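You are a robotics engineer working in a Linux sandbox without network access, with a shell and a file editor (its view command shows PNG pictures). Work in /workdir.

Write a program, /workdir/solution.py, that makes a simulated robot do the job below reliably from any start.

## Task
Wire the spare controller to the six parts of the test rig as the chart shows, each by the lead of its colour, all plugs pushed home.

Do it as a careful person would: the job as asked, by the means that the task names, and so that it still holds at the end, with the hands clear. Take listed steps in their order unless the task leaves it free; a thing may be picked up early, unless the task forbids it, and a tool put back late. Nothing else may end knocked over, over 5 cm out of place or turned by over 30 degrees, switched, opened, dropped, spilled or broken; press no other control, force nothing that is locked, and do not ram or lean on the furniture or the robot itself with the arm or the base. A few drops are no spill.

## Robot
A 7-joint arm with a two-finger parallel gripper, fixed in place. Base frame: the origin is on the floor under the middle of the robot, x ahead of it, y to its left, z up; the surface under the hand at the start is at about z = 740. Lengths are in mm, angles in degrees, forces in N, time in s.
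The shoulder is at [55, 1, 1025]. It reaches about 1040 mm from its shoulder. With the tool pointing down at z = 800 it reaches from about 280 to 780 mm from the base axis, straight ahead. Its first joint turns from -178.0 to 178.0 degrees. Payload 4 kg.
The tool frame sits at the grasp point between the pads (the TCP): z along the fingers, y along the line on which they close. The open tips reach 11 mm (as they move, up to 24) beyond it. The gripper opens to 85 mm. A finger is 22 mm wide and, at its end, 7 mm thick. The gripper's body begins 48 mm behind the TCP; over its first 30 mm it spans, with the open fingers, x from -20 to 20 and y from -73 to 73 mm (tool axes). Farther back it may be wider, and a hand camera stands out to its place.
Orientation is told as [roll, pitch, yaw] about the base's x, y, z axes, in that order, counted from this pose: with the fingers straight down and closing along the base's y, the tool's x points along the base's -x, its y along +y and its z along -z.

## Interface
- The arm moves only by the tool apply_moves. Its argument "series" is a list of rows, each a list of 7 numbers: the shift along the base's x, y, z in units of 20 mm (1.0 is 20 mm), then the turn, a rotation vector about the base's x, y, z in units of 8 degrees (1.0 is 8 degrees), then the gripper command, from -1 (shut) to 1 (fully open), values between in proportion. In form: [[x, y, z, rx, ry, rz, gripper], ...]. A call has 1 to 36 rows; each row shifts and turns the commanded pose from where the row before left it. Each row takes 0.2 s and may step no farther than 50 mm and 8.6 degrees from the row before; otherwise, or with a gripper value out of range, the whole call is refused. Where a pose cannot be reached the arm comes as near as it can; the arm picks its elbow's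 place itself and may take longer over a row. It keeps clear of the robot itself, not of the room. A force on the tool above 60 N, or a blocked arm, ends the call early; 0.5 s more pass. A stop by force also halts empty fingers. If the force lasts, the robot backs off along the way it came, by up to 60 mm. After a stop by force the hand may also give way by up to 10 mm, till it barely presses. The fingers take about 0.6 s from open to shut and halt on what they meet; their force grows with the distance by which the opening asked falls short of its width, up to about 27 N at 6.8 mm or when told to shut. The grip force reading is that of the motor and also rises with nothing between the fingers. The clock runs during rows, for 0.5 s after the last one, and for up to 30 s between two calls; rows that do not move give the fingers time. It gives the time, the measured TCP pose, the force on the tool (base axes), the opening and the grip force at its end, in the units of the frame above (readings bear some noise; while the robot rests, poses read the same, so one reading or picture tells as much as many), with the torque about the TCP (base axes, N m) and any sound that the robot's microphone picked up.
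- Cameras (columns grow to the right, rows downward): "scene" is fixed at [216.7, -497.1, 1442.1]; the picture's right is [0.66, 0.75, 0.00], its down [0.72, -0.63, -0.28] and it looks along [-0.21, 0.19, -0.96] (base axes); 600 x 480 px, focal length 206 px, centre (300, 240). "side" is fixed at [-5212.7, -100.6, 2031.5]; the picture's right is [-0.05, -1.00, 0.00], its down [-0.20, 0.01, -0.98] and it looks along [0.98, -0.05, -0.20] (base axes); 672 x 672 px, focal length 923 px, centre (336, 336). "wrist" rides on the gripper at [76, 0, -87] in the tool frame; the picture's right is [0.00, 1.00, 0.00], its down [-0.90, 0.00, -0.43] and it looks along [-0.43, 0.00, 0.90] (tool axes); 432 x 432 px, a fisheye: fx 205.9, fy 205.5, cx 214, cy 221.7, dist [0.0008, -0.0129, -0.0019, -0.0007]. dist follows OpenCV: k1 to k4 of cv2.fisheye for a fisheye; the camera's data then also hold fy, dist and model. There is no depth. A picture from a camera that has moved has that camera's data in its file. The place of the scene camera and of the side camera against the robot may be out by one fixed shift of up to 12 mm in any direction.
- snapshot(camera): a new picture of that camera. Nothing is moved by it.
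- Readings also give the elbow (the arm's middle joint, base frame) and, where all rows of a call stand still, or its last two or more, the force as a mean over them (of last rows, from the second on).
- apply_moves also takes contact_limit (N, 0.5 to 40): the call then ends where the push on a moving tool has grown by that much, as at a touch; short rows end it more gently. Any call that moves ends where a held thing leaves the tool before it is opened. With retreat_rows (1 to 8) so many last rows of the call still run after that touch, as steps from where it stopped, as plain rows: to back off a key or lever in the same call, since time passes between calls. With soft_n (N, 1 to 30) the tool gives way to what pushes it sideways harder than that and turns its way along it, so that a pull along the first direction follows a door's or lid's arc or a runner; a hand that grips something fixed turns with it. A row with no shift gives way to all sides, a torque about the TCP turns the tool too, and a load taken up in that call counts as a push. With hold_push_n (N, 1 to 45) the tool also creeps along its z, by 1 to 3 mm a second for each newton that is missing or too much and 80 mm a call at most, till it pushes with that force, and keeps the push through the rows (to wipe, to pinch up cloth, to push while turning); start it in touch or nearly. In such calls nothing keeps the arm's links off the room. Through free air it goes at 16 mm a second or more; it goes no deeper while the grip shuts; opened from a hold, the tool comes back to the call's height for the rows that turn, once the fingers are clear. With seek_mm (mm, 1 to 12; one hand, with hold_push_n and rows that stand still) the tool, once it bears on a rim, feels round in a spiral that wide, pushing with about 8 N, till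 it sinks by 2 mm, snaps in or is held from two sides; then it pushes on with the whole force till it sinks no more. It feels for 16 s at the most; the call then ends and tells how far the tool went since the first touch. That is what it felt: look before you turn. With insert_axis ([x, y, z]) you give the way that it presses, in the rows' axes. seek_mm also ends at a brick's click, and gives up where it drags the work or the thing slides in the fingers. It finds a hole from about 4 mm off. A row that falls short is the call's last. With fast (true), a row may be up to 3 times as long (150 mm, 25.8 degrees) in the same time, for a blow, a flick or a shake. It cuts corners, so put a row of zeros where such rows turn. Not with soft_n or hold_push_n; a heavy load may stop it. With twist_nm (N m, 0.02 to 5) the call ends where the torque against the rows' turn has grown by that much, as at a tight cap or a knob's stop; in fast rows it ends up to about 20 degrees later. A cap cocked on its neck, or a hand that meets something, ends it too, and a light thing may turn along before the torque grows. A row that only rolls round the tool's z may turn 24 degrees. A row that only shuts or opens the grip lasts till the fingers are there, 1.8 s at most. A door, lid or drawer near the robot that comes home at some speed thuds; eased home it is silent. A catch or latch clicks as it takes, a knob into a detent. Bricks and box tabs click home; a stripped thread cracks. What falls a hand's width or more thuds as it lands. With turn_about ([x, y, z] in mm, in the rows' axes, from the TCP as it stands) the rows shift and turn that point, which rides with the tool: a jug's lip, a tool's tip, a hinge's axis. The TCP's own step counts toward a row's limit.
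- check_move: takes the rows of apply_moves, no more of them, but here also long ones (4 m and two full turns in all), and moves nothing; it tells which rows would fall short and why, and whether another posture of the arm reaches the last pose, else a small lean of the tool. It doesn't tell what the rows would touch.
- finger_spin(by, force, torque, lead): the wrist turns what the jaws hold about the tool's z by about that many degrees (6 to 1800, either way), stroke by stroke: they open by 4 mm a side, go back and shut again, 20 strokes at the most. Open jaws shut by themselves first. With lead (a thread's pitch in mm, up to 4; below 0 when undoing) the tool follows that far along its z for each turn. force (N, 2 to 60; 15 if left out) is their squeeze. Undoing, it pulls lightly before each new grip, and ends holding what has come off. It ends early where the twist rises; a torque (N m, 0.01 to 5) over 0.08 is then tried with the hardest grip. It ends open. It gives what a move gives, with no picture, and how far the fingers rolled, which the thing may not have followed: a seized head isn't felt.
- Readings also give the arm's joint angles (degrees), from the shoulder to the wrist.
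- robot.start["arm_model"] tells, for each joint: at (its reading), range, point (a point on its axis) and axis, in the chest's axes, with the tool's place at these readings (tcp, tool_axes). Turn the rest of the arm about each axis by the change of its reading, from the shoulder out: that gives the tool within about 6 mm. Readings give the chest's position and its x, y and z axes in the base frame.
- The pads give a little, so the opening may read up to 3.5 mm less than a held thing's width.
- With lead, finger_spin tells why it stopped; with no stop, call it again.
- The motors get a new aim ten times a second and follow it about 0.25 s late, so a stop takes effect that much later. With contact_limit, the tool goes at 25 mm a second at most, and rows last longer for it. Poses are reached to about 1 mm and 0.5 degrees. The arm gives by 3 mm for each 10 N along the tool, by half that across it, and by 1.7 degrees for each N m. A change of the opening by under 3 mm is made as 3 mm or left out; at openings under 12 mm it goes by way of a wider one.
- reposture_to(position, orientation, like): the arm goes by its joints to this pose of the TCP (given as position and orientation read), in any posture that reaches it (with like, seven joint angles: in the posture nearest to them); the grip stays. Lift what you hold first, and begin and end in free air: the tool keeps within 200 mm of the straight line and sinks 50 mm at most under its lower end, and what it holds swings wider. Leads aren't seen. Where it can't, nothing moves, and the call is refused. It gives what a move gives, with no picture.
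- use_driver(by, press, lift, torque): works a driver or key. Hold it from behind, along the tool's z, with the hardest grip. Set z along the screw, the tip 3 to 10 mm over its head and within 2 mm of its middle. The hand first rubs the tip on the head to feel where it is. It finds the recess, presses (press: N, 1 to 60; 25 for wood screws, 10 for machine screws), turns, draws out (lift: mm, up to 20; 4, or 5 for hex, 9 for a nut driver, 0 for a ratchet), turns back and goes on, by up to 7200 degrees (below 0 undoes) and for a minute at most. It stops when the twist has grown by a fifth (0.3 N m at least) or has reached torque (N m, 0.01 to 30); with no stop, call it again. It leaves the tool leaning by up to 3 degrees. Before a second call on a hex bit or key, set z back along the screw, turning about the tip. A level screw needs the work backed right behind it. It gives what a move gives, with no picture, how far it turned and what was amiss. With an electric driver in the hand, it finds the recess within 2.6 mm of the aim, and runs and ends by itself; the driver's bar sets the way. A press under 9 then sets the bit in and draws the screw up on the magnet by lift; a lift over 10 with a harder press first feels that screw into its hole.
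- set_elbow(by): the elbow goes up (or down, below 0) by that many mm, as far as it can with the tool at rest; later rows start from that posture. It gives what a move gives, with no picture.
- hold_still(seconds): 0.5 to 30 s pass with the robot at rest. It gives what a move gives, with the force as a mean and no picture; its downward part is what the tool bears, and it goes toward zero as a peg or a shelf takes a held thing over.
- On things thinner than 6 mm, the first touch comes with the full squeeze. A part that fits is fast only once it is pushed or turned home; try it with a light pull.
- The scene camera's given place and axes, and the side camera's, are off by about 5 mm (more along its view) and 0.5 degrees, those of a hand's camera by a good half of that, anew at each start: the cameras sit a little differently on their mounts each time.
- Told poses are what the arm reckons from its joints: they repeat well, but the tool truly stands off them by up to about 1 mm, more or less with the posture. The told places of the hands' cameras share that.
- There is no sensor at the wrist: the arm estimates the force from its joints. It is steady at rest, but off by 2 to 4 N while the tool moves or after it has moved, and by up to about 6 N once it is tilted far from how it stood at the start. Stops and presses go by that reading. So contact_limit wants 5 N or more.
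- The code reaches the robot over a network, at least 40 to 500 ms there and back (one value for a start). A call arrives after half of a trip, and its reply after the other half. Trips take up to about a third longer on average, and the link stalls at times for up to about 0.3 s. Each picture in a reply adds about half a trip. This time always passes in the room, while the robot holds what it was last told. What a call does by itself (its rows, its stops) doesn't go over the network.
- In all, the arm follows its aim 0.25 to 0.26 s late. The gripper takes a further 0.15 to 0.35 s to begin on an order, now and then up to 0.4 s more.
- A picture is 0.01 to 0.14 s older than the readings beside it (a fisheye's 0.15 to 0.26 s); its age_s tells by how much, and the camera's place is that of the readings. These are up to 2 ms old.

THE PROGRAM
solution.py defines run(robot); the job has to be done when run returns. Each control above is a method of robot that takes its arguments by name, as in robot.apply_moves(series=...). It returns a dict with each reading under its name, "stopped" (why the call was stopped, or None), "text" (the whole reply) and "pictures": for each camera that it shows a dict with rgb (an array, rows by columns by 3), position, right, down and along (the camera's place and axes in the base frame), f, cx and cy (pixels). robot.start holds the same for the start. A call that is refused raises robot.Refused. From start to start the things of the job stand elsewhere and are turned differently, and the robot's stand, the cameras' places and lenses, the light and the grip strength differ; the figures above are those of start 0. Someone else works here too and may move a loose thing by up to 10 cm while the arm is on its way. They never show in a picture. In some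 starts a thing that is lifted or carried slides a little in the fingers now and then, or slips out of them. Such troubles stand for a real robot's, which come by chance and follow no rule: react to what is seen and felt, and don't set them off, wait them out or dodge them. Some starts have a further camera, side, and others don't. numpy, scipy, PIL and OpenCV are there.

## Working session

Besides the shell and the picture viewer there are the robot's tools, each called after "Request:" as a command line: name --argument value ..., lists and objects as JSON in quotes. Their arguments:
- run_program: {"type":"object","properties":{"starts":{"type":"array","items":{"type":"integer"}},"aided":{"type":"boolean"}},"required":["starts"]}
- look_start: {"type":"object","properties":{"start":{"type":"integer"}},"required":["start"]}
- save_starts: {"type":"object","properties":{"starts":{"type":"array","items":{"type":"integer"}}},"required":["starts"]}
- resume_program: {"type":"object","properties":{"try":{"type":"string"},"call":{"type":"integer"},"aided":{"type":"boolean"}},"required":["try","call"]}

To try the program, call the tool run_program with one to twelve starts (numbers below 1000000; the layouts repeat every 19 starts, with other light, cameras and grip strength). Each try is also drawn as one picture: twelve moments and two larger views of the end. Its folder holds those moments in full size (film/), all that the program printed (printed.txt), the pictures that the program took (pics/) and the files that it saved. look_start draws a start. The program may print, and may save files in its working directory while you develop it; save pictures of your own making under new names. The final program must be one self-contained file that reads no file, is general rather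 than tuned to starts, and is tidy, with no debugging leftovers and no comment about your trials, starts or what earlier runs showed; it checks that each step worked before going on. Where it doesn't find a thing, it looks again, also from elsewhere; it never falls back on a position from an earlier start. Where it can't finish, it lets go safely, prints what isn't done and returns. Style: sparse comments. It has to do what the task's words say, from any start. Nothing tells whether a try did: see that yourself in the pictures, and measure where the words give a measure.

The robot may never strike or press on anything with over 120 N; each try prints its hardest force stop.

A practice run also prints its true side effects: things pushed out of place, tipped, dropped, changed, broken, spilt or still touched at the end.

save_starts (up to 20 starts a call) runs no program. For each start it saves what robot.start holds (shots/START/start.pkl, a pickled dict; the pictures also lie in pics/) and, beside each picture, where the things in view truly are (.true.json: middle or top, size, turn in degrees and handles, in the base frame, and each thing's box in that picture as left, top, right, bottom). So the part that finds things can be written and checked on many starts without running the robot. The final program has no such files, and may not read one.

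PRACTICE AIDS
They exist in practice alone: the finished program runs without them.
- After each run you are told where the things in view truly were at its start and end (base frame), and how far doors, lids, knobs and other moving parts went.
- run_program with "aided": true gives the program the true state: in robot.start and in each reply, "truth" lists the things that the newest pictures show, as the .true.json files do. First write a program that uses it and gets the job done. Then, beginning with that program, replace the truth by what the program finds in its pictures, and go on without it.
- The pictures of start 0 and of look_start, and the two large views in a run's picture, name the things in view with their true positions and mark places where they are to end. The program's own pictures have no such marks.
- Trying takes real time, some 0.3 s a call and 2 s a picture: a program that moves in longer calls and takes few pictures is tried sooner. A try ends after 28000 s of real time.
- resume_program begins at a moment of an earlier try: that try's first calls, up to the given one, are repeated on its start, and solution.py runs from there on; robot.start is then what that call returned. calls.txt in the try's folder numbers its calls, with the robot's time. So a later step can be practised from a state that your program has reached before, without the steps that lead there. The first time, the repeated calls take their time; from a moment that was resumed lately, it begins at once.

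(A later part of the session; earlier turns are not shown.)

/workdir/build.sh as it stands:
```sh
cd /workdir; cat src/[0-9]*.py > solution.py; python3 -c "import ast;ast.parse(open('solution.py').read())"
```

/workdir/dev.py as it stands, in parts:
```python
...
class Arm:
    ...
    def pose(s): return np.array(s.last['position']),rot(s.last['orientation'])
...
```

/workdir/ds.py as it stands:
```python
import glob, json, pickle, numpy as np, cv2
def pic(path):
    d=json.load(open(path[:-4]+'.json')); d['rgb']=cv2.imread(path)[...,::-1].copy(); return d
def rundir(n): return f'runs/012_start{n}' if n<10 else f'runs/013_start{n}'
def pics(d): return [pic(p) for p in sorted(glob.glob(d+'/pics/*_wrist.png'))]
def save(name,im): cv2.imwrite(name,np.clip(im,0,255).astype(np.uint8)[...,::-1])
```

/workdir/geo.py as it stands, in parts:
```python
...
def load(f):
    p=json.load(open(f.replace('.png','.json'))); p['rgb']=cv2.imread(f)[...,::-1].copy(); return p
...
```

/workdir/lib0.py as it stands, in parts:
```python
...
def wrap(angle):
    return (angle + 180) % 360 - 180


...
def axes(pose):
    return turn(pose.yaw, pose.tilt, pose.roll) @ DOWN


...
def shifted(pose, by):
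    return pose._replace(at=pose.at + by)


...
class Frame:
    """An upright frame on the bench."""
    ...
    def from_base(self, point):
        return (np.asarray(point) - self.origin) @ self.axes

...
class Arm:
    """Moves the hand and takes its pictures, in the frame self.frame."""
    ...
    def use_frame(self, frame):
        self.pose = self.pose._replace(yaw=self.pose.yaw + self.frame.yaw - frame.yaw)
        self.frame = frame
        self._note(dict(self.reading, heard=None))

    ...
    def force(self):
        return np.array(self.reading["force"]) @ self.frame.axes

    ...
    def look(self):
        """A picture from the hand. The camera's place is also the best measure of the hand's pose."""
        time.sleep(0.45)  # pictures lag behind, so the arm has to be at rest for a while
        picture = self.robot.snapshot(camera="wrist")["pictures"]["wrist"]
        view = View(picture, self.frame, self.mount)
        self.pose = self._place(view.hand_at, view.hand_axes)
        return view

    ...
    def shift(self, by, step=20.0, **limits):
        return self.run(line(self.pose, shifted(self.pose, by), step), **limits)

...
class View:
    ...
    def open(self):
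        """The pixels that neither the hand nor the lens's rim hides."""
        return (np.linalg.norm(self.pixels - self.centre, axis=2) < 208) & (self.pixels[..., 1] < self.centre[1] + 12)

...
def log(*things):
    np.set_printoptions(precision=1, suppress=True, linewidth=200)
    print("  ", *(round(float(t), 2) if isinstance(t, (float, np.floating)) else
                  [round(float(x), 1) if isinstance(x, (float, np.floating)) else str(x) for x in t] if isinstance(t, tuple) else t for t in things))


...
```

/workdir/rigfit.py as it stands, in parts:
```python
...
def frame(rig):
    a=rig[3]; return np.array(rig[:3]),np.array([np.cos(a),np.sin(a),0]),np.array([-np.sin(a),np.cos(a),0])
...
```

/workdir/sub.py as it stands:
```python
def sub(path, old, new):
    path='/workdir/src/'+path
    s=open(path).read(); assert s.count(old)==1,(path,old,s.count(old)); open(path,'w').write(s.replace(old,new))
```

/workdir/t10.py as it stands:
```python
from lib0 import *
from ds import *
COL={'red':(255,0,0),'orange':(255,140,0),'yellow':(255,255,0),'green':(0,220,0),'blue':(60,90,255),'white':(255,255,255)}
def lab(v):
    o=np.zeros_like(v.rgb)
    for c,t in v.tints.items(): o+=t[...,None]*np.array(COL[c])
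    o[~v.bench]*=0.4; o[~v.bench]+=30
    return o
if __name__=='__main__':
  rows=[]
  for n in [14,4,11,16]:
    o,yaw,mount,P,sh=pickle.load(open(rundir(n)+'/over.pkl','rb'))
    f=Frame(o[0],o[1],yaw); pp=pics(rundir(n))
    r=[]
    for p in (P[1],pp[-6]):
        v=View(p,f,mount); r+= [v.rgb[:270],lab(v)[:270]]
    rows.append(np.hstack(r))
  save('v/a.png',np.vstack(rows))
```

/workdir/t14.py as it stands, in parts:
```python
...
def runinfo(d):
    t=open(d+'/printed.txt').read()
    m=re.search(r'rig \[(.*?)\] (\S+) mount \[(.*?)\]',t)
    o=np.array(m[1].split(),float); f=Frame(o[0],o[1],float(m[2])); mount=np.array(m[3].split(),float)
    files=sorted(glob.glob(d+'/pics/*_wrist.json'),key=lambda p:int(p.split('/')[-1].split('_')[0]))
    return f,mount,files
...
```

```bash
cd /workdir && for s in 19 21 22 23 25 26; do grep -E "^ +(push|no) " runs/015_start$s/printed.txt | head -0; done; python3 - <<'E'
import re,glob
import numpy as np
for d in sorted(glob.glob('runs/015_start*')):
    if d[-2:] in ('20','24'): continue
    t=open(d+'/printed.txt').read()
    print(d)
    for s in re.split(r'\nT ',t)[1:]:
        if 'push' not in s: continue
        L=[l.strip() for l in s.split('\n')]
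        h=L[0].split()
        hole=[l for l in L if l.startswith('hole')][0]
        close=[l for l in L if l.startswith('close')][0]
        nose=[l for l in L if l.startswith('nose')][0]
        pin=[l for l in L if l.startswith('pinch')][0].split()
        P=[l for l in L if l.startswith('push') or l.startswith('no ')]
        print('  ',h[0],h[1],hole[5:],'|',pin[1],pin[2],'|',re.search(r'nose (\[.*?\])',nose)[1],'|',' ; '.join(p[5:] if p.startswith('push') else p for p in P[:2]).replace('a plug snaps home','SNAP'),len(P))
E
```

```text
runs/015_start19
   54.5 green pit sensor 0.0 [-0.   0.5 -0.1] | 11.9 39.5 | [-13.7   0.5  28.3] | 0 0 -0.13 [-1.5  0.7 -3.5] ['snap'] 1
   179.8 green port 5 0.0 [-0.   0.4  0.2] | 11.9 39.9 | [-16.1   0.2  26.6] | 0 0 0.21 [ 5.6 -0.3 -5.9] ['snap'] 1
   223.3 blue port 1 0.0 [-0.   0.3 -0. ] | 12.2 39.7 | [-14.1   1.1  28.1] | 0 0 -0.12 [-0.3  1.3 -2.1] ['snap'] 1
   315.7 blue fan 0.0 [-0.   0.1 -0.2] | 11.9 40.0 | [-15.4  -2.1  26.8] | 0 0 0.24 [-2.5 -1.4  0.4] ['snap'] 1
   353.3 orange port 3 0.0 [-0.   0.5 -0.2] | 11.9 39.9 | [-15.    1.1  27.1] | 0 0 0.24 [-0.4 -0.2 -0.3] ['snap'] 1
   399.7 orange igniter 0.0 [-0.   0.4 -0.2] | 13.3 39.8 | [-14.5  -1.2  26.4] | 0 0 -0.32 [-2.9 -1.3 -0.8] ['snap'] 1
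   439.7 yellow port 4 0.0 [-0.   0.6 -0.1] | 11.9 39.8 | [-14.9  -1.4  26.6] | 0 0 0.52 [-1.1  1.7 -0.3] ['snap'] 1
   482.9 yellow auger 0.0 [-0.   0.4  0.1] | 11.9 39.7 | [-15.4   1.   26.2] | 0 0 0.16 [-1.6 -2.  -1.3] ['snap'] 1
   527.8 white port 6 0.0 [-0.   0.4  0.1] | 11.9 39.3 | [-14.9  -1.6  27.2] | 0 0 1.27 [-3.1 -1.3 -1. ] ['snap'] 1
   635.3 white meat probe 0.0 [-0.   0.4  0.2] | 12.2 39.8 | [-14.2   1.3  28.6] | 0 0 0.94 [-0.6 -0.3 -0.6] ['snap'] 1
   678.4 red port 2 0.0 [-0.   0.3 -0.2] | 11.9 39.9 | [-15.3   1.3  26.4] | 0 0 -0.55 [-2.   0.1 -2.8] ['snap'] 1
   726.5 red battery 0.0 [-0.   0.5 -0.8] | 11.9 40.2 | [-15.1  -1.   27. ] | 0 0 -0.3 [-4.  -2.4  1.3] ['snap'] 1
runs/015_start21
   50.5 white meat probe 0.0 [-0.   0.2 -0.5] | 12.1 29.0 | [-15.9  -1.4  27. ] | 0 0 -2.84 [-0.  -0.2 -2. ] ['snap'] 1
   129.1 white port 6 0.0 [-0.   0.2  0.2] | 12.1 28.8 | [-12.9  -1.   26.2] | 0 0 -2.35 [-4.   0.8 -0.4] ['snap'] 1
   178.2 orange port 3 0.0 [-0.  -0.2  1. ] | 12.1 28.9 | [-18.6  -0.3  28. ] | 0 0 1.25 [0.5 1.5 1.2] ['snap'] 1
   231.1 orange igniter 0.0 [-0.  -0.4  2.2] | 12.1 28.5 | [-13.2   0.2  26.9] | 0 0 0.93 [ 0.5  2.2 -4.3] ['snap'] 1
   383.3 blue port 1 0.0 [-0.  -0.3  1.6] | 12.1 29.1 | [-18.2  -1.4  28.6] | 0 0 0.37 [ 0.4  1.4 -3.5] ['snap'] 1
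   431.9 blue fan 0.0 [-0.  -0.4  2.8] | 13.3 28.5 | [-13.7   1.1  26.8] | 0 0 2.78 [-2.2 -0.8 -4.6] ['snap'] 1
   477.5 green port 5 0.0 [-0.  -0.1  0.6] | 12.1 28.7 | [-13.8   0.5  25.9] | 0 0 -1.52 [-1.3  0.6 -1.5] ['snap'] 1
   526.7 green pit sensor 0.0 [-0.  -0.1  0.1] | 12.1 28.9 | [-16.2  -0.8  27.2] | 0 0 -2.05 [ 1.   1.4 -2.5] ['snap'] 1
   575.0 red port 2 0.0 [-0.  -0.1  1.2] | 12.1 29.1 | [-15.4  -0.3  26.7] | 0 0 -1.04 [ 0.8  0.7 -2. ] ['snap'] 1
   618.9 red battery 0.0 None | 12.1 28.7 | [-14.4   0.4  26.2] | 0 0 2.8 [-4.  -1.6  0.7] ['snap'] 1
   666.3 yellow port 4 0.0 [-0.   0.2  0.5] | 12.1 29.1 | [-13.4   0.1  25.9] | 0 0 -1.84 [ 1.9  2.5 -3.3] ['snap'] 1
   708.9 yellow auger 0.0 [-0.  -0.  -0.3] | 12.1 28.5 | [-15.5  -1.2  27. ] | 0 0 -3.25 [ 0.8  2.  -1.8] ['snap'] 1
   1044.1 white port 6 0.0 [-0.   0.   0.3] | 13.6 29.4 | [-14.4  -1.7  26.6] | 0 0 -11.57 [-0.9 -0.7 -0.4] [] ; no -11.57 [-0.9 -0.7 -0.4] [] 18
   1179.9 white port 6 0.0 [-0.   0.   0.5] | 12.1 28.6 | [-16.3  -1.4  26.9] | 0 0 -1.57 [ 0.1  1.8 -0.9] ['snap'] 1
   1427.0 white meat probe 0.0 [-0.   0.  -0.6] | 13.3 28.5 | [-15.2  -1.7  26.7] | 0 0 -3.08 [-0.8 -0.2 -1.2] ['snap'] 1
runs/015_start22
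   43.5 orange port 3 0.0 [-0.   0.7  0.2] | 12.3 29.6 | [-12.9  -0.1  28.9] | 0 0 3.33 [-2.9 -0.2  0.2] ['snap'] 1
   88.2 orange igniter 0.0 [-0.  1.  0.] | 12.1 29.7 | [-15.2  -0.4  26.7] | 0 0 -0.41 [-3.3 -1.8 -0.8] ['snap'] 1
   138.6 green pit sensor 0.0 [-0.   0.6  0.3] | 12.1 29.9 | [-14.1   0.1  26.3] | 0 0 -0.09 [-5.  -0.4  0.4] ['snap'] 1
   344.7 green port 5 0.0 [-0.   0.7 -0.1] | 12.3 29.6 | [-18.8   0.2  28.1] | 0 0 5.4 [-26.   -4.5   3.6] ['snap'] 1
   394.7 white port 6 0.0 [-0.   0.6  0.1] | 12.1 29.8 | [-15.9  -0.5  26.8] | 0 0 0.11 [-5.5  0.6 -1.4] ['snap'] 1
   442.5 white meat probe 0.0 [-0.   1.1  0.4] | 12.1 29.4 | [-14.1  -0.3  26.4] | 0 0 1.91 [-4.2  0.7 -1.5] ['snap'] 1
   530.2 blue fan 6.0 [-0.   1.2 -0.1] | 12.1 29.3 | [-16.2  -1.3  26.6] | 0 0 -1.01 [-4.9 -1.9 -1.3] ['snap'] 1
   650.4 blue port 1 0.0 [-0.   0.8 -0. ] | 12.1 29.7 | [-13.7  -0.5  25.2] | 0 0 -0.25 [-2.1 -1.6 -0.2] ['snap'] 1
   697.3 red port 2 0.0 [-0.   0.6  0. ] | 12.3 29.6 | [-13.    0.5  29.4] | 0 0 3.15 [-3.  -1.7  0.9] ['snap'] 1
   745.6 red battery 18.0 [-0.   1.2 -0.3] | 12.1 30.1 | [-16.8   0.8  26.1] | 0 0 -1.19 [-6.7 -2.5  2. ] ['snap'] 1
   788.4 yellow port 4 0.0 [-0.   0.7  0.2] | 12.1 29.8 | [-16.8   0.1  26.8] | 0 0 0.22 [-5.5 -2.8 -0.4] ['snap'] 1
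   864.8 yellow auger 0.0 [-0.   1.   0.7] | 12.1 30.0 | [-14.7   1.2  28. ] | 0 0 1.85 [-3.1 -0.5 -3.9] ['snap'] 1
runs/015_start23
   57.0 orange port 3 0.0 [-0.   0.5 -0.1] | 12.0 27.9 | [-13.1  -0.   26.8] | 0 0 -1.1 [-1.8 -1.6 -3.8] ['snap'] 1
   99.8 orange igniter 0.0 [-0.   0.6 -0.6] | 12.0 28.2 | [-15.4  -1.4  26.6] | 0 0 -1.09 [-3.  -3.  -0.8] ['snap'] 1
   145.4 green pit sensor 0.0 [-0.   0.3 -0.3] | 12.0 28.1 | [-13.3  -0.2  26.7] | 0 0 -7.92 [-0.6  0.1 -3.1] [] ; no 2.7 [-2.9 -2.7  0. ] [] 18
   279.2 green pit sensor 0.0 [-0.  -0.1 -0.3] | 12.0 28.0 | [-13.8  -1.   27. ] | 0 0 -1.88 [-3.5 -2.4 -3.5] ['snap'] 1
   404.9 green port 5 0.0 [-0.   0.5 -0. ] | 12.0 28.0 | [-15.2  -0.1  27.4] | 0 0 -1.11 [ 0.1 -1.9 -3.9] ['snap'] 1
   448.5 blue port 1 0.0 [-0.   0.5  0.1] | 12.0 28.1 | [-12.9   0.7  26.1] | 0 0 -2.0 [-3.4 -2.7 -0.9] ['snap'] 1
   496.1 blue fan 0.0 [-0.   0.5 -0.1] | 12.8 27.6 | [-15.8  -0.3  27.2] | 0 0 -1.62 [-1.  -1.4 -2.7] ['snap'] 1
   566.2 red battery 0.0 [-0.   0.2 -0.4] | 12.0 27.9 | [-15.6  -0.7  27. ] | 0 0 -1.34 [-1.3 -2.2 -1.4] ['snap'] 1
   689.9 red port 2 0.0 [-0.   0.2 -0.2] | 12.0 28.0 | [-12.1  -0.4  26.8] | 0 0 -11.39 [-0.9 -3.1 -3.1] [] ; no -11.39 [-0.9 -3.1 -3.1] [] 3
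   739.5 white port 6 0.0 [-0.   0.4 -0. ] | 12.0 28.0 | [-16.6  -0.9  27.2] | 0 0 -0.95 [-1.6 -2.3 -1.9] ['snap'] 1
   816.9 white meat probe 0.0 [-0.  -0.3 -0.1] | 12.0 27.7 | [-13.9  -0.1  26.2] | 0 0 -0.81 [-0.2  0.6 -1.8] ['snap'] 1
   861.6 yellow port 4 0.0 [-0.   0.3 -0.3] | 12.0 27.5 | [-15.7  -0.7  26.5] | 0 0 -1.23 [-1.7  0.2 -0.5] ['snap'] 1
   904.3 yellow auger 0.0 [-0.  -0.3 -0.3] | 12.4 28.3 | [-13.6   1.2  27.7] | 0 0 -1.36 [-0.6 -1.5 -2.5] ['snap'] 1
runs/015_start25
   96.6 orange igniter 0.0 [-0.   0.5 -0.5] | 12.0 27.7 | [-14.6  -0.8  26.4] | 0 0 -1.2 [-3.8 -1.1  1.9] ['snap'] 1
   167.4 orange port 3 0.0 [-0.   0.4 -0.2] | 12.0 27.9 | [-16.4  -0.   27.2] | 0 0 -0.08 [-3.2 -1.9  0. ] ['snap'] 1
   207.0 white port 6 0.0 [-0.   0.8  0.3] | 12.0 27.7 | [-14.   -0.8  26.4] | 0 0 0.4 [-2.8 -1.2 -1.6] ['snap'] 1
   251.2 white meat probe 0.0 [-0.   1.1  1.1] | 12.9 27.6 | [-15.    1.6  27. ] | 0 0 2.84 [-3.1 -3.8 -2.9] ['snap'] 1
   323.2 green pit sensor 0.0 [-0.   0.7  0.4] | 12.0 28.2 | [-15.5   0.8  26.7] | 0 0 -0.19 [-3.9 -1.4 -1.8] ['snap'] 1
   542.7 green port 5 0.0 [-0.   0.6  0.3] | 12.0 28.0 | [-13.1  -0.4  25.3] | 0 0 0.22 [-3.9 -1.3  0. ] ['snap'] 1
   588.1 blue port 1 0.0 [-0.   0.3 -0.4] | 12.0 27.7 | [-16.4   0.6  27.1] | 0 0 -0.24 [-3.1 -1.1 -0.2] ['snap'] 1
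   630.1 blue fan 0.0 [-0.   0.7 -0.3] | 12.0 28.0 | [-13.8  -1.5  26.4] | 0 0 -1.37 [-3.8 -1.8  1.1] ['snap'] 1
   669.5 red port 2 0.0 [-0.   0.6 -0.2] | 12.0 27.6 | [-15.3   1.3  30.2] | 0 0 -0.07 [-2.8 -1.   1.1] ['snap'] 1
   709.6 red battery 6.0 [-0.   0.8 -0.7] | 12.0 28.5 | [-13.9  -1.3  26.3] | 0 0 -2.04 [-5.7 -3.1  0.8] ['snap'] 1
   754.4 yellow port 4 0.0 [-0.   0.8  0.1] | 12.0 28.5 | [-13.5  -1.2  26.4] | 0 0 -0.02 [-4.6 -3.7  0.9] ['snap'] 1
   796.6 yellow auger 0.0 [-0.   1.   0.9] | 12.3 27.9 | [-15.2   0.6  29.2] | 0 0 1.0 [-4.7 -1.2 -2.4] ['snap'] 1
runs/015_start26
   87.0 orange port 3 0.0 [-0.   0.3  0.1] | 12.1 30.4 | [-16.    0.4  27.3] | 0 0 1.0 [ 0.4  0.1 -2.5] ['snap'] 1
   182.3 orange igniter 0.0 [-0.   0.3  0.2] | 12.1 29.5 | [-17.4  -0.3  28.9] | 0 0 7.31 [-18.2  -5.    5.7] ['snap'] 1
   231.0 green port 5 0.0 [-0.   0.4  0.1] | 12.1 29.5 | [-14.7  -0.3  26.5] | 0 0 -0.82 [-0.9  1.2 -1.7] ['snap'] 1
   328.4 green pit sensor 0.0 [-0.   0.4  0. ] | 12.8 30.0 | [-15.4  -1.1  27.1] | 0 0 4.68 [-22.3   1.7   0. ] ['snap'] 1
   404.6 blue fan 0.0 [-0.   0.5  0.2] | 12.1 29.3 | [-13.8  -0.3  26.7] | 0 0 0.59 [-0.6  0.  -0.4] ['snap'] 1
   517.5 blue port 1 0.0 [-0.   0.5 -0.1] | 12.1 30.0 | [-15.5   0.1  26.8] | 0 0 0.48 [ 0.5  1.5 -0.1] ['snap'] 1
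   568.1 white port 6 0.0 [-0.   0.4  0.1] | 12.1 29.9 | [-14.   -0.3  26.2] | 0 0 -0.4 [-0.2  0.9 -0.7] ['snap'] 1
   656.7 white meat probe 0.0 [-0.   0.4 -0. ] | 12.1 29.8 | [-15.9  -0.8  26.7] | 0 0 0.12 [ 1.   1.2 -0.8] ['snap'] 1
   712.9 yellow port 4 0.0 [-0.   0.2 -0. ] | 12.1 29.9 | [-14.1  -0.8  25.2] | 0 0 -0.66 [-0.1 -0.5 -1.5] ['snap'] 1
   769.4 yellow auger 0.0 [-0.   0.3 -0.1] | 12.1 29.9 | [-16.   -1.1  27.2] | 0 0 -0.08 [ 0.1  0.9 -0.9] ['snap'] 1
   820.3 red port 2 0.0 [-0.   0.4 -0.1] | 12.1 29.3 | [-16.1  -0.3  26.9] | 0 0 -0.12 [-1.   0.  -1.2] ['snap'] 1
   876.0 red battery 18.0 [-0.   0.8  0.2] | 12.1 29.9 | [-14.7  -1.4  26. ] | 0 0 -0.54 [-0.6  0.  -1.4] ['snap'] 1
   1086.3 orange igniter 0.0 [-0.   0.5  0.1] | 14.0 30.1 | [-13.7  -0.9  26.9] | 0 0 0.91 [ 1.2 -0.2 -2. ] ['snap'] 1
```

```bash
cd /workdir && cat dev.py | head -40; grep -n "" runs/015_start23/calls.txt | awk -F'[ :]+' '{print}' | sed -n 1,5p | cut -c1-200; awk '{ if ($0 ~ /17[0-9]\.[0-9]/ || $0 ~ /16[6-9]\.[0-9]/) print }' runs/015_start23/calls.txt | cut -c1-220 | head -30; grep -n -A14 "T 145.4" runs/015_start23/printed.txt | cut -c1-200; head -3 runs/015_start23/printed.txt
```

```text
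import numpy as np, pickle, os, sys
from scipy.spatial.transform import Rotation as Rot
from geo import *
class Arm:
    def __init__(s,robot):
        s.r=robot; s.last=robot.start; s.g=1.0; s.out=[]
    def pose(s): return np.array(s.last['position']),rot(s.last['orientation'])
    def show(s,tag):
        l=s.last
        print(tag,l['position'],l['orientation'],'F',l['force'],'M',l['moment'],'w',l['grip_width'],l['gripper_force'],l['stopped'],l['time_s'],{k:v for k,v in l.items() if k not in ('position','orientation','force','moment','grip_width','gripper_force','stopped','time_s','text','truth','pictures','joint angles','elbow','chest position','chest axes',"joints allow a turn about the tool's z of")})
    def rows(s,rows,tag='rows',**k):
        s.last=s.r.apply_moves(series=[list(map(float,r)) for r in rows],**k); s.show(tag); return s.last
    def width(s,w,n=4):
        s.g=w/42.5-1; return s.rows([[0]*6+[s.g]]*n,'width %g'%w)
    def by(s,d,step=40,**k):
        d=np.array(d,float); n=int(max(1,np.ceil(np.linalg.norm(d)/step)))
        return s.rows([[*(d/n/20),0,0,0,s.g]]*n,'by %s'%d,**k)
    def go(s,p,R,w=None,step=40,**k):
        if w is not None: s.g=w/42.5-1
        p0,R_=s.pose()
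        d=np.array(p)-p0; w=Rot.from_matrix(R@R_.T).as_rotvec(degrees=True)
        n=int(max(1,np.ceil(np.linalg.norm(d)/step),np.ceil(np.linalg.norm(w)/8)))
        return s.rows([[*(d/n/20),*(w/n/8),s.g]]*n+[[0]*6+[s.g]],'go %s'%np.round(p,1),**k)
    def snap(s,cam='wrist'):
        r=s.r.snapshot(camera=cam); r['pose']=s.pose(); r['w']=s.last['grip_width']; s.out.append(dict(r)); pickle.dump(s.out,open('out.pkl','wb')); return r
    def truth(s,name):
        return [(t['centre'],t.get('tilt')) for t in s.last.get('truth',[]) if t['name']==name]
from kin import *
def rpy(R): return Rot.from_matrix(R@R0).as_euler('xyz',degrees=True).tolist()
def swivel(k,q):
    _,_,P,_=k.fk(np.array(q)); S,E,W=P[1],P[3],P[5]
    a=(W-S)/np.linalg.norm(W-S); l=np.cross(UP,a); l/=np.linalg.norm(l); u=np.cross(a,l)
    return np.degrees(np.arctan2((E-S)@l,(E-S)@u))
def posture(k,p,R,psi):
    az=np.degrees(np.arctan2(p[1],p[0]-60)); yaw=np.degrees(np.arctan2(-R[1,0],-R[0,0]))
    q=np.array([az+45,50,65,100,120,-50,(yaw-az+50+180)%360-180.])
    for i in range(8):
        q,ok=k.ik(p,R,q,fix=2); e=psi-swivel(k,q)
        if abs(e)<1: break
        q[2]+=np.clip(e,-20,20)
1:1 0.9 s apply_moves
2:2 15.5 s reposture_to
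3:3 18.3 s apply_moves
4:4 18.9 s snapshot
5:5 20.7 s set_elbow
103 167.5 s apply_moves
104 168.1 s snapshot
105 169.3 s apply_moves
106 169.9 s snapshot
107 170.8 s apply_moves
108 171.4 s snapshot
109 174.7 s apply_moves
110 178.4 s apply_moves
111 179.8 s apply_moves
19:T 145.4 green pit sensor ['green', '[-105.6 -419.4    6. ]', -96.1, 0.0] True hidden []
20-   close ['green', '[-105.7 -420.2    5.6]', -96.3, 1.0] 0.02
21-   way False 0
22-   pinch 12.0 28.1 [ 0.3 -0.   0.6] [ 1.8 -3.5 -1.9]
23-   nose [-13.3  -0.2  26.7] ['[-104.6 -413.3   28.4]', -96.5, 14.9, -0.1]
24-   hole pit sensor 0.0 [-0.   0.3 -0.3]
25-   push 0 0 -7.92 [-0.6  0.1 -3.1] []
26-   no 2.7 [-2.9 -2.7  0. ] []
27-   push 0 3 2.6 [-23.1  -2.2  -4.7] []
28-   no 1.83 [-0.9 -0.8 -1.9] []
29-   push 0 -3 2.86 [-2.9  0.1  1.7] []
30-   no 2.74 [-2.9 -1.5 -0.1] []
31-   push 2.7 1.5 2.83 [ 0.  -0.7 -1.8] []
32-   no 2.58 [-1.2 -2.5 -4. ] []
33-   push -2.7 1.5 2.97 [-0.5 -1.8 -1. ] []
rig [580.9 188.9 740. ] -0.0 mount [-1.01 -1.65  4.1   0.1   0.23 -0.12] 34 4 shoulder [-521. -189.  285.]
   
T 57.0 orange port 3 ['orange', '[ -68.7 -310.9    6. ]', -82.5, 0.0] True hidden []
```

```bash
cd /workdir && python3 - <<'E'
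from sub import sub
sub('90_run.py','''    print("  ", *(round(float(t), 2) if isinstance(t, (float, np.floating)) else
                  [round(float(x), 1) if isinstance(x, (float, np.floating)) else str(x) for x in t] if isinstance(t, tuple) else t for t in things))
''','''    with open("log.txt", "a") as file:
        print("  ", *(round(float(t), 2) if isinstance(t, (float, np.floating)) else
                      [round(float(x), 1) if isinstance(x, (float, np.floating)) else str(x) for x in t] if isinstance(t, tuple) else t for t in things), file=file)
''')
E
sed -i "s#t=open(d+'/printed.txt').read()#import os; t=open(d+('/log.txt' if os.path.exists(d+'/log.txt') else '/printed.txt')).read()#" t14.py sv.py
sh build.sh; cp solution.py lib0.py
cat > res.py <<'E'
import sys,pickle,re,os,json,glob
sys.path.insert(0,'/workdir')
from lib0 import *
import lib0
np.set_printoptions(precision=1,suppress=True,linewidth=200)
def resumed(robot,run,yaw=0.0):
    d='/workdir/runs/'+run; n=int(run.split('start')[1])%19
    t=open(d+('/log.txt' if os.path.exists(d+'/log.txt') else '/printed.txt')).read()
    m=re.search(r'rig \[(.*?)\] (\S+) mount \[(.*?)\]',t)
    o=np.array(m[1].split(),float)
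    s=pickle.load(open(f'/workdir/shots/{n}/start.pkl','rb'))
    robot.start.setdefault('arm_model',s['arm_model'])
    for k in s:
        robot.start.setdefault(k,s[k])
    arm=Arm(robot); arm.use_frame(Frame(o[0],o[1],float(m[2]))); arm.mount=np.array(m[3].split(),float)
    arm.pose=arm.pose._replace(yaw=yaw+wrap(arm.pose.yaw-yaw))
    return arm
E
cat > solution.py <<'E'
import sys
sys.path.insert(0,'/workdir')
from res import *
def run(robot):
    print({k:v for k,v in robot.start.items() if k in('position','grip_width','time_s')})
    arm=resumed(robot,'015_start23'); arm.width=0.0
    arm.look()
    nose=np.array([-13.3,0,26.7])
    def st(tag):
        print(tag,(arm.pose.at+axes(arm.pose)@nose)+[14,187,-45],arm.force,arm.reading['moment'],arm.sounds,arm.reading['stopped'],arm.reading['grip_width'])
    st('start')
    for i in range(14):
        arm.run([shifted(arm.pose,[1.5,0,0])]*3); st(i)
        if i%3==0: arm.look()
        if arm.force[0]<-14: break
    arm.look()
E
```

```text
(no output)
```

Request:
resume_program --try "runs/015_start23" --call 107 --aided true

```text
start 23: the program ran to its end; ended at 191 s after 20 calls; force stops 0; side effects: wire green lead b is still touched; picture: runs/016_start23/film.png
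truly, at the start (base frame, mm): blue lead middle [452.0, 369.0, 743.0]; blue plug middle [383.0, 635.0, 746.0], turned 147.0 degrees; blue plug middle [562.0, 121.0, 746.0], turned -50.0 degrees; red lead middle [379.0, 280.0, 743.0]; red plug middle [348.0, 547.0, 746.0], turned -163.0 degrees; red plug middle [361.0, 5.0, 746.0], turned 134.0 degrees; orange lead middle [494.0, 155.0, 743.0]; orange plug middle [486.0, 430.0, 746.0], turned -173.0 degrees; orange plug middle [511.0, -120.0, 746.0], turned -38.0 degrees; yellow lead middle [341.0, 216.0, 743.0]; yellow plug middle [340.0, 492.0, 746.0], turned 9.0 degrees; yellow plug middle [347.0, -60.0, 746.0], turned 147.0 degrees; green lead middle [502.0, 45.0, 743.0]; green plug middle [531.0, 321.0, 746.0], turned -4.0 degrees; green plug middle [474.0, -231.0, 746.0], turned 179.0 degrees; white lead middle [340.0, 185.0, 743.0]
truly, at the end (base frame, mm): blue lead middle [449.0, 369.0, 744.0]; blue plug middle [561.0, 122.0, 746.0], turned -50.0 degrees; red lead middle [379.0, 280.0, 743.0]; red plug middle [361.0, 5.0, 746.0], turned 132.0 degrees; orange lead middle [480.0, 234.0, 767.0]; orange plug middle [566.0, 377.0, 785.0], turned -91.0 degrees; orange plug middle [566.0, 212.0, 785.0], turned -112.0 degrees; yellow lead middle [341.0, 216.0, 743.0]; yellow plug middle [347.0, -60.0, 746.0], turned 144.0 degrees; green lead middle [478.0, 123.0, 749.0]; green plug middle [563.0, 344.0, 746.0], turned -6.0 degrees; green plug middle [561.0, 3.0, 783.0], turned 175.0 degrees; white lead middle [340.0, 185.0, 743.0]; white plug middle [296.0, -89.0, 746.0], turned -8.0 degrees
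{'time_s': 170.8, 'position': [541.1, 3.3, 806.5], 'grip_width': 12.0}
start [-4.4  0.5 -0.4] [ 0.1 -1.6 -1.6] [0.16, 0.05, -0.16] [] None 12.0
0 [-4.   1.8  0. ] [ 0.9 -1.6 -0.9] [0.0, 0.2, -0.08] [] None 12.0
1 [-2.3  1.6 -1. ] [ 1.4 -0.8 -1.3] [-0.09, 0.2, -0.03] [] None 12.0
2 [-0.8  1.6 -0.6] [ 0.6  0.  -1.1] [-0.17, 0.02, 0.06] [] None 12.0
3 [-0.3  1.2 -0.8] [-1.7 -0.7 -2.7] [-0.01, 0.23, 0.08] [] None 12.0
4 [-0.2  1.2 -1. ] [-3.4 -1.  -2.2] [-0.03, 0.29, 0.1] [] None 12.0
5 [ 2.   0.7 -2. ] [-3.4 -0.8 -4.8] [0.02, 0.26, -0.05] [] None 12.0
6 [ 2.2  0.8 -1.9] [-5.3 -1.4 -2.9] [0.03, 0.25, -0.07] [] None 12.0
7 [ 2.7  0.9 -1.9] [-7.8 -1.4 -2.4] [0.01, 0.21, -0.03] [] None 12.0
8 [ 3.   0.8 -1.9] [-9.9 -0.3 -2.1] [0.01, 0.22, -0.04] [] None 12.0
9 [ 3.5  0.8 -1.5] [-12.6  -0.3  -0.6] [0.05, 0.37, 0.0] [] None 12.0
10 [ 5.3  0.5 -1.1] [-9.9 -0.9 -0.5] [0.04, 0.3, -0.03] [] None 12.0
11 [ 5.6  0.5 -1. ] [-12.7  -0.7  -0.6] [-0.04, 0.36, -0.07] [] None 12.0
12 [ 5.8  0.5 -1. ] [-15.7  -0.7   1.7] [-0.04, 0.35, -0.08] [] None 12.0
```

```bash
cd /workdir && ls runs/016_start23/pics runs/016_start23; python3 - <<'E'
import cv2,glob,numpy as np
F=sorted(glob.glob('runs/016_start23/pics/*_wrist.png'))
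ims=[cv2.resize(cv2.imread(f)[130:290,150:280],None,fx=3,fy=3,interpolation=cv2.INTER_CUBIC) for f in F[-7:]]
while len(ims)%4: ims.append(ims[0]*0)
cv2.imwrite('v/a.png',np.vstack([np.hstack(ims[i:i+4]) for i in range(0,len(ims),4)]))
E
```

```text
runs/016_start23:
calls.txt
film
film.png
pics
printed.txt
solution.py

runs/016_start23/pics:
133_wrist.json
133_wrist.png
135_wrist.json
135_wrist.png
139_wrist.json
139_wrist.png
144_wrist.json
144_wrist.png
148_wrist.json
148_wrist.png
153_wrist.json
153_wrist.png
154_wrist.json
154_wrist.png
```

View /workdir/v/a.png

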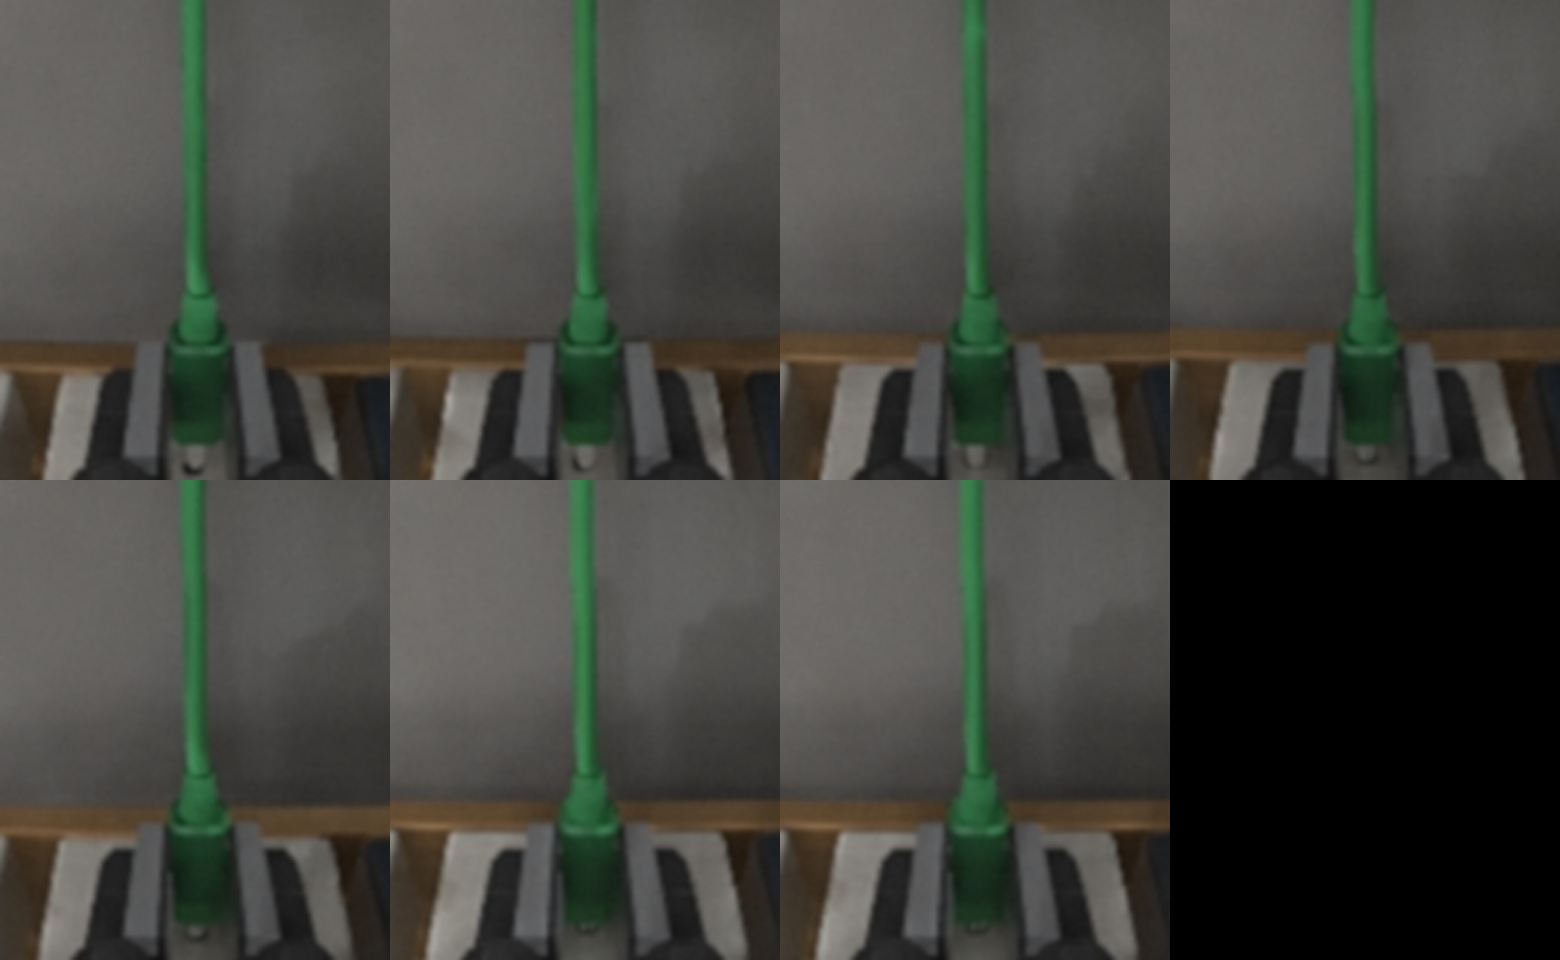

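```bash
cd /workdir && cat > solution.py <<'E'
import sys
sys.path.insert(0,'/workdir')
from res import *
def run(robot):
    arm=resumed(robot,'015_start23'); arm.width=0.0
    arm.look()
    nose=np.array([-13.3,0,26.7])
    def st(tag):
        print(tag,arm.reading['time_s'],(arm.pose.at+axes(arm.pose)@nose)+[14,187,-45],arm.force,arm.reading['moment'],arm.sounds,arm.reading['stopped'],arm.reading['grip_width'],[t['centre'] for t in arm.reading.get('truth',[]) if t['name']=='green plug'])
    st('start')
    arm.shift([2,0,0]); 
    arm.run([arm.pose]*4,hold_push_n=24,seek_mm=4,insert_axis=(arm.frame.axes@[1,0,0]).tolist()); st('seek'); print(arm.reading['text'][:900])
    arm.look()
E
```

```text
(no output)
```

Request:
resume_program --try "runs/015_start23" --call 107 --aided true

```text
start 23: the program ran to its end; ended at 191 s after 4 calls; force stops 0; side effects: wire green lead b is still touched; picture: runs/017_start23/film.png
truly, at the start (base frame, mm): blue lead middle [452.0, 369.0, 743.0]; blue plug middle [383.0, 635.0, 746.0], turned 147.0 degrees; blue plug middle [562.0, 121.0, 746.0], turned -50.0 degrees; red lead middle [379.0, 280.0, 743.0]; red plug middle [348.0, 547.0, 746.0], turned -163.0 degrees; red plug middle [361.0, 5.0, 746.0], turned 134.0 degrees; orange lead middle [494.0, 155.0, 743.0]; orange plug middle [486.0, 430.0, 746.0], turned -173.0 degrees; orange plug middle [511.0, -120.0, 746.0], turned -38.0 degrees; yellow lead middle [341.0, 216.0, 743.0]; yellow plug middle [340.0, 492.0, 746.0], turned 9.0 degrees; yellow plug middle [347.0, -60.0, 746.0], turned 147.0 degrees; green lead middle [502.0, 45.0, 743.0]; green plug middle [531.0, 321.0, 746.0], turned -4.0 degrees; green plug middle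 [474.0, -231.0, 746.0], turned 179.0 degrees; white lead middle [340.0, 185.0, 743.0]
truly, at the end (base frame, mm): blue lead middle [449.0, 369.0, 744.0]; blue plug middle [561.0, 122.0, 746.0], turned -50.0 degrees; red lead middle [379.0, 280.0, 743.0]; red plug middle [361.0, 5.0, 746.0], turned 132.0 degrees; orange lead middle [480.0, 234.0, 767.0]; orange plug middle [566.0, 377.0, 785.0], turned -91.0 degrees; orange plug middle [566.0, 212.0, 785.0], turned -112.0 degrees; yellow lead middle [341.0, 216.0, 743.0]; yellow plug middle [347.0, -60.0, 746.0], turned 144.0 degrees; green lead middle [480.0, 123.0, 752.0]; green plug middle [568.0, 3.0, 786.0], turned 67.0 degrees; white lead middle [340.0, 185.0, 743.0]; white plug middle [296.0, -89.0, 746.0], turned -8.0 degrees
start 170.8 [-4.4  0.5 -0.4] [ 0.1 -1.6 -1.6] [0.16, 0.05, -0.16] [] None 12.0 [[563.0, 344.0, 746.0], [550.0, 4.0, 783.0]]
seek 190.4 [14.3  0.9 -0.4] [-0.4 -1.9 -1.9] [0.08, 0.01, 0.04] ['snap'] stopped in row 4: it sank and bears again, or is held from two sides; the commanded pose is now the measured one 12.0 [[563.0, 344.0, 746.0], [568.0, 3.0, 786.0]]
time_s: 190.4
position: [565.6, 4.6, 810.0]
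orientation: [-3.9, -5.1, 0.2]
force: [-0.4, -1.9, -1.9]
mean force: [-6.74, -1.84, -1.63]
moment: [0.08, 0.01, 0.04]
grip_width: 12.0
gripper_force: 27.9
joint angles: [42.8, 61.2, 74.4, 99.8, 115.9, -65.4, 49.0]
elbow: [339.1, 245.0, 1222.0]
joints allow a turn about the tool's z of: [230.0, -170.0]
the tool went since the first touch: [16.1, 1.5, 4.6]
chest position: [0.1, 0.0, 1024.7]
chest axes: [[1.0, 0.0, 0.0], [0.0, 1.0, 0.0], [0.0, 0.0, 1.0]]
heard: snap
stopped in row 4: it sank and bears again, or is held from two sides; the commanded pose is now the measured one
```

```bash
cd /workdir && awk '$2>74 && $2<95' runs/015_start23/calls.txt | tr '\n' ';'; echo; awk '$2>295 && $2<312' runs/015_start23/calls.txt | tr '\n' ';'; grep -A7 -E "T (57.0|279.2)" runs/015_start23/printed.txt | cut -c1-150;  awk '$2>705 && $2<730' runs/015_start23/calls.txt | tr '\n' ';'; grep -A9 -E "T 689.9" runs/015_start23/printed.txt | cut -c1-150
```

```text
42 74.5 s apply_moves;43 75.0 s snapshot;44 75.9 s apply_moves;45 79.6 s apply_moves;46 80.1 s snapshot;47 81.4 s apply_moves;48 82.0 s snapshot;49 82.9 s apply_moves;50 83.4 s snapshot;51 87.0 s apply_moves;52 88.6 s apply_moves;53 89.6 s apply_moves;54 91.9 s apply_moves;55 92.5 s snapshot;56 94.8 s apply_moves;
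170 295.6 s apply_moves;171 297.4 s apply_moves;172 298.0 s snapshot;173 298.9 s apply_moves;174 302.7 s apply_moves;175 303.3 s snapshot;176 304.6 s apply_moves;177 305.1 s snapshot;178 306.0 s apply_moves;179 306.6 s snapshot;180 310.4 s apply_moves;T 57.0 orange port 3 ['orange', '[ -68.7 -310.9    6. ]', -82.5, 0.0] True hidden []
   close ['orange', '[ -68.4 -310.8    5.8]', -83.7, 1.3] 0.0
   way False 8
   pinch 12.0 27.9 [-0.1 -0.6  0.4] [ 1.6 -1.8 -2.8]
   nose [-13.1  -0.   26.8] ['[ -69.2 -304.2   28.6]', -83.4, 14.9, 0.1]
   hole port 3 0.0 [-0.   0.5 -0.1]
   push 0 0 -1.1 [-1.8 -1.6 -3.8] ['snap']
   
--
T 279.2 green pit sensor ['green', '[-103.2 -412.1    6. ]', -90.3, 0.0] True hidden []
   close ['green', '[-103.3 -412.2    6.2]', -90.9, 1.2] 0.03
   way False 8
   pinch 12.0 28.0 [0.9 0.5 0.6] [-0.1 -0.6 -2.8]
   nose [-13.8  -1.   27. ] ['[-102.2 -405.    28.5]', -90.8, 15.1, -0.1]
   hole pit sensor 0.0 [-0.  -0.1 -0.3]
   push 0 0 -1.88 [-3.5 -2.4 -3.5] ['snap']
   
430 705.4 s apply_moves;431 706.8 s apply_moves;432 708.4 s apply_moves;433 709.0 s snapshot;434 709.9 s apply_moves;435 714.1 s apply_moves;436 714.7 s snapshot;437 716.2 s apply_moves;438 716.8 s snapshot;439 717.6 s apply_moves;440 718.2 s snapshot;441 720.8 s apply_moves;442 721.8 s apply_moves;443 722.6 s apply_moves;444 723.2 s snapshot;445 726.9 s apply_moves;446 728.7 s apply_moves;447 729.7 s apply_moves;T 689.9 red port 2 ['red', '[-118.5  -14.4    6. ]', -108.8, 0.0] True hidden []
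   close ['red', '[-119.5  -13.4   11.4]', -105.2, -14.3] 0.02
   way False 24
   pinch 12.0 28.0 [-0.5 -0.4  0.3] [-0.9 -0.4 -0.7]
   nose [-12.1  -0.4  26.8] ['[-119.1  -13.6   34.8]', -104.9, 0.9, -0.2]
   hole port 2 0.0 [-0.   0.2 -0.2]
   push 0 0 -11.39 [-0.9 -3.1 -3.1] []
   no -11.39 [-0.9 -3.1 -3.1] []
   push 0 3 -2.33 [-0.3  2.7 -5.7] ['snap']
   
```

```bash
cd /workdir && cat > solution.py <<'E'
import sys
sys.path.insert(0,'/workdir')
from res import *
def run(robot):
    arm=resumed(robot,'015_start23'); arm.width=0.0
    arm.look()
    t=robot.start['time_s']
    nose,pin,y,col={82:([-13.1,0,26.8],10,22,'orange'),306:([-13.8,0,27],14,-187,'green')}[int(t)]
    def st(tag):
        print(tag,(arm.pose.at+axes(arm.pose)@nose)+[pin,-y,-45],arm.force,arm.sounds,arm.reading['stopped'],[t['centre'] for t in arm.reading.get('truth',[]) if t['name']==col+' plug'][-2:])
    st('start')
    for i in range(30):
        arm.run([shifted(arm.pose,[1.5,0,0])]*3); arm.look(); st(i)
        if arm.force[0]<-24 or arm.sounds: break
E
```

```text
(no output)
```

Request:
resume_program --try "runs/015_start23" --call 49

```text
start 23: the program ran to its end; ended at 106 s after 25 calls; force stops 0; side effects: wire orange lead b is still touched; picture: runs/018_start23/film.png
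truly, at the start (base frame, mm): blue lead middle [452.0, 369.0, 743.0]; blue plug middle [383.0, 635.0, 746.0], turned 147.0 degrees; blue plug middle [562.0, 121.0, 746.0], turned -50.0 degrees; red lead middle [379.0, 280.0, 743.0]; red plug middle [348.0, 547.0, 746.0], turned -163.0 degrees; red plug middle [361.0, 5.0, 746.0], turned 134.0 degrees; orange lead middle [494.0, 155.0, 743.0]; orange plug middle [486.0, 430.0, 746.0], turned -173.0 degrees; orange plug middle [511.0, -120.0, 746.0], turned -38.0 degrees; yellow lead middle [341.0, 216.0, 743.0]; yellow plug middle [340.0, 492.0, 746.0], turned 9.0 degrees; yellow plug middle [347.0, -60.0, 746.0], turned 147.0 degrees; green lead middle [502.0, 45.0, 743.0]; green plug middle [531.0, 321.0, 746.0], turned -4.0 degrees; green plug middle [474.0, -231.0, 746.0], turned 179.0 degrees; white lead middle [340.0, 185.0, 743.0]
truly, at the end (base frame, mm): blue lead middle [453.0, 369.0, 744.0]; blue plug middle [563.0, 121.0, 746.0], turned -50.0 degrees; red lead middle [379.0, 280.0, 743.0]; red plug middle [361.0, 5.0, 746.0], turned 133.0 degrees; orange lead middle [484.0, 243.0, 760.0]; orange plug middle [477.0, 450.0, 746.0], turned 20.0 degrees; orange plug middle [566.0, 212.0, 785.0], turned -64.0 degrees; yellow lead middle [341.0, 216.0, 743.0]; yellow plug middle [347.0, -60.0, 746.0], turned 147.0 degrees; green lead middle [502.0, 45.0, 743.0]; green plug middle [531.0, 321.0, 746.0], turned 170.0 degrees; green plug middle [474.0, -231.0, 746.0], turned 175.0 degrees; white lead middle [340.0, 185.0, 743.0]; white plug middle [296.0, -89.0, 746.0], turned -8.0 degrees
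start [-4.5  0.4 -0.9] [ 0.8 -1.5 -2.4] [] None []
0 [-3.4  0.8 -0.7] [ 1.2 -1.4 -2.8] [] None []
1 [-1.4 -0.3 -0.6] [ 0.5 -1.2 -3.1] [] None []
2 [-0.6  0.   0.2] [-1.  -1.7 -0.8] [] None []
3 [ 0.3 -0.2  0.1] [-2.8 -2.3  0.5] [] None []
4 [ 0.9 -0.3  0.1] [-3.5 -2.4  0.8] [] None []
5 [ 1.8 -0.2 -0. ] [-5.2 -2.   1.1] [] None []
6 [ 2.4 -0.2  0.1] [-8.4 -2.6  2.7] [] None []
7 [ 3.7 -0.2  0.4] [-7.5 -2.1  1.9] [] None []
8 [ 4.2 -0.   0.3] [-9.1 -3.3  2.3] [] None []
9 [ 4.4 -0.2  0.1] [-11.3  -2.5   2.7] [] None []
10 [ 5.2 -0.2  0.4] [-13.1  -3.6   3.6] [] None []
11 [ 9.1 -0.3  0.1] [-8.2 -4.   3.6] ['snap'] None []
```

Request:
resume_program --try "runs/015_start23" --call 178

```text
start 23: the program crashed; ended at 308 s after 1 calls; force stops 0; side effects: wire green lead b is still touched; picture: runs/019_start23/film.png
truly, at the start (base frame, mm): blue lead middle [452.0, 369.0, 743.0]; blue plug middle [383.0, 635.0, 746.0], turned 147.0 degrees; blue plug middle [562.0, 121.0, 746.0], turned -50.0 degrees; red lead middle [379.0, 280.0, 743.0]; red plug middle [348.0, 547.0, 746.0], turned -163.0 degrees; red plug middle [361.0, 5.0, 746.0], turned 134.0 degrees; orange lead middle [494.0, 155.0, 743.0]; orange plug middle [486.0, 430.0, 746.0], turned -173.0 degrees; orange plug middle [511.0, -120.0, 746.0], turned -38.0 degrees; yellow lead middle [341.0, 216.0, 743.0]; yellow plug middle [340.0, 492.0, 746.0], turned 9.0 degrees; yellow plug middle [347.0, -60.0, 746.0], turned 147.0 degrees; green lead middle [502.0, 45.0, 743.0]; green plug middle [531.0, 321.0, 746.0], turned -4.0 degrees; green plug middle [474.0, -231.0, 746.0], turned 179.0 degrees; white lead middle [340.0, 185.0, 743.0]
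truly, at the end (base frame, mm): blue lead middle [449.0, 368.0, 744.0]; blue plug middle [561.0, 122.0, 746.0], turned -49.0 degrees; red lead middle [378.0, 280.0, 743.0]; red plug middle [360.0, 6.0, 746.0], turned 69.0 degrees; orange lead middle [480.0, 234.0, 766.0]; orange plug middle [566.0, 377.0, 785.0], turned -91.0 degrees; orange plug middle [566.0, 212.0, 785.0], turned -112.0 degrees; yellow lead middle [341.0, 216.0, 743.0]; yellow plug middle [347.0, -60.0, 746.0], turned 144.0 degrees; green lead middle [467.0, 115.0, 752.0]; green plug middle [555.0, 326.0, 746.0], turned -4.0 degrees; green plug middle [549.0, 4.0, 786.0], turned 102.0 degrees; white lead middle [340.0, 185.0, 743.0]; white plug middle [296.0, -89.0, 746.0], turned -8.0 degrees
Traceback (most recent call last):
  File "solution.py", line 8, in run
    nose,pin,y,col={82:([-13.1,0,26.8],10,22,'orange'),306:([-13.8,0,27],14,-187,'green')}[int(t)]
                   ~~~~~~~~~~~~~~~~~~~~~~~~~~~~~~~~~~~~~~~~~~~~~~~~~~~~~~~~~~~~~~~~~~~~~~~^^^^^^^^
KeyError: 307
```

```bash
cd /workdir && cat t13.py | head -30; python3 - <<'E'
from t14 import *
np.set_printoptions(precision=0,suppress=True,linewidth=200)
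for n in range(19):
    f,m,_=runinfo(rundir(n))
    T={}
    for p in glob.glob(f'shots/{n}/pics/*.true.json'):
        for t in json.load(open(p))['things']:
            if t['name'].endswith('plug'): T[(t['name'],tuple(t['centre']))]=1
    P=sorted([(nm.split()[0],f.from_base(c)[:2]) for nm,c in T],key=lambda a:a[0])
    print(n,' '.join(f'{c}{p}' for c,p in P if p[0]>-62))
E
```

```text
from lib0 import *
from ds import *
import time,lib0
lib0.log=lambda *a:None
class R:
    def __init__(s,n): s.start=pickle.load(open(f'shots/{n}/start.pkl','rb'))
for n in range(19):
    o,yaw,mount,P,sh=pickle.load(open(rundir(n)+'/over.pkl','rb'))
    arm=Arm(R(n)); arm.use_frame(Frame(o[0],o[1],yaw)); arm.mount=mount; arm.width=22
    b=Bench([View(p,arm.frame,mount) for p in P+pics(rundir(n))[-7:-6]])
    job=Wiring(arm); t=time.time()
    ends=[e for c in CHART for e in job.loose_ends(b,c)]
    ends.sort(key=lambda e:job.rank(b,e))
    print(n,round(time.time()-t,1),[(e.colour[0],int(e.track[:,0].mean()),len(b.crossings(e.track,[c for c in CHART if c!=e.colour])),'T' if job.takeable(e) else 'P' if e.plug else 'H') for e in ends])
0 blue[-61. 391.] blue[ -57. -160.] green[ -9. 199.]
1 
2 orange[-43. 291.]
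3 green[-39. 207.] orange[-56. 302.] orange[ -57. -248.]
4 blue[-17. -69.] green[-48. 131.]
5 green[-35. 327.] green[ -26. -229.]
6 orange[ -44. -158.]
7 green[-55. 278.]
8 blue[ -34. -132.] green[ -51. -406.]
9 orange[-41. 430.] orange[ -55. -121.]
10 orange[ -33. -136.]
11 orange[ -47. -138.]
12 blue[-13. 202.] orange[-57. 289.] orange[ -27. -252.]
13 blue[-57. 249.] green[ -38. -204.]
14 green[-54. 288.] orange[-33. 411.] orange[ -40. -140.]
15 orange[-38. 288.] orange[ -51. -263.]
16 blue[-29. 348.] orange[ -50. -254.]
17 blue[ -49. -226.]
18 blue[ -28. -235.] green[-57. 342.]
```

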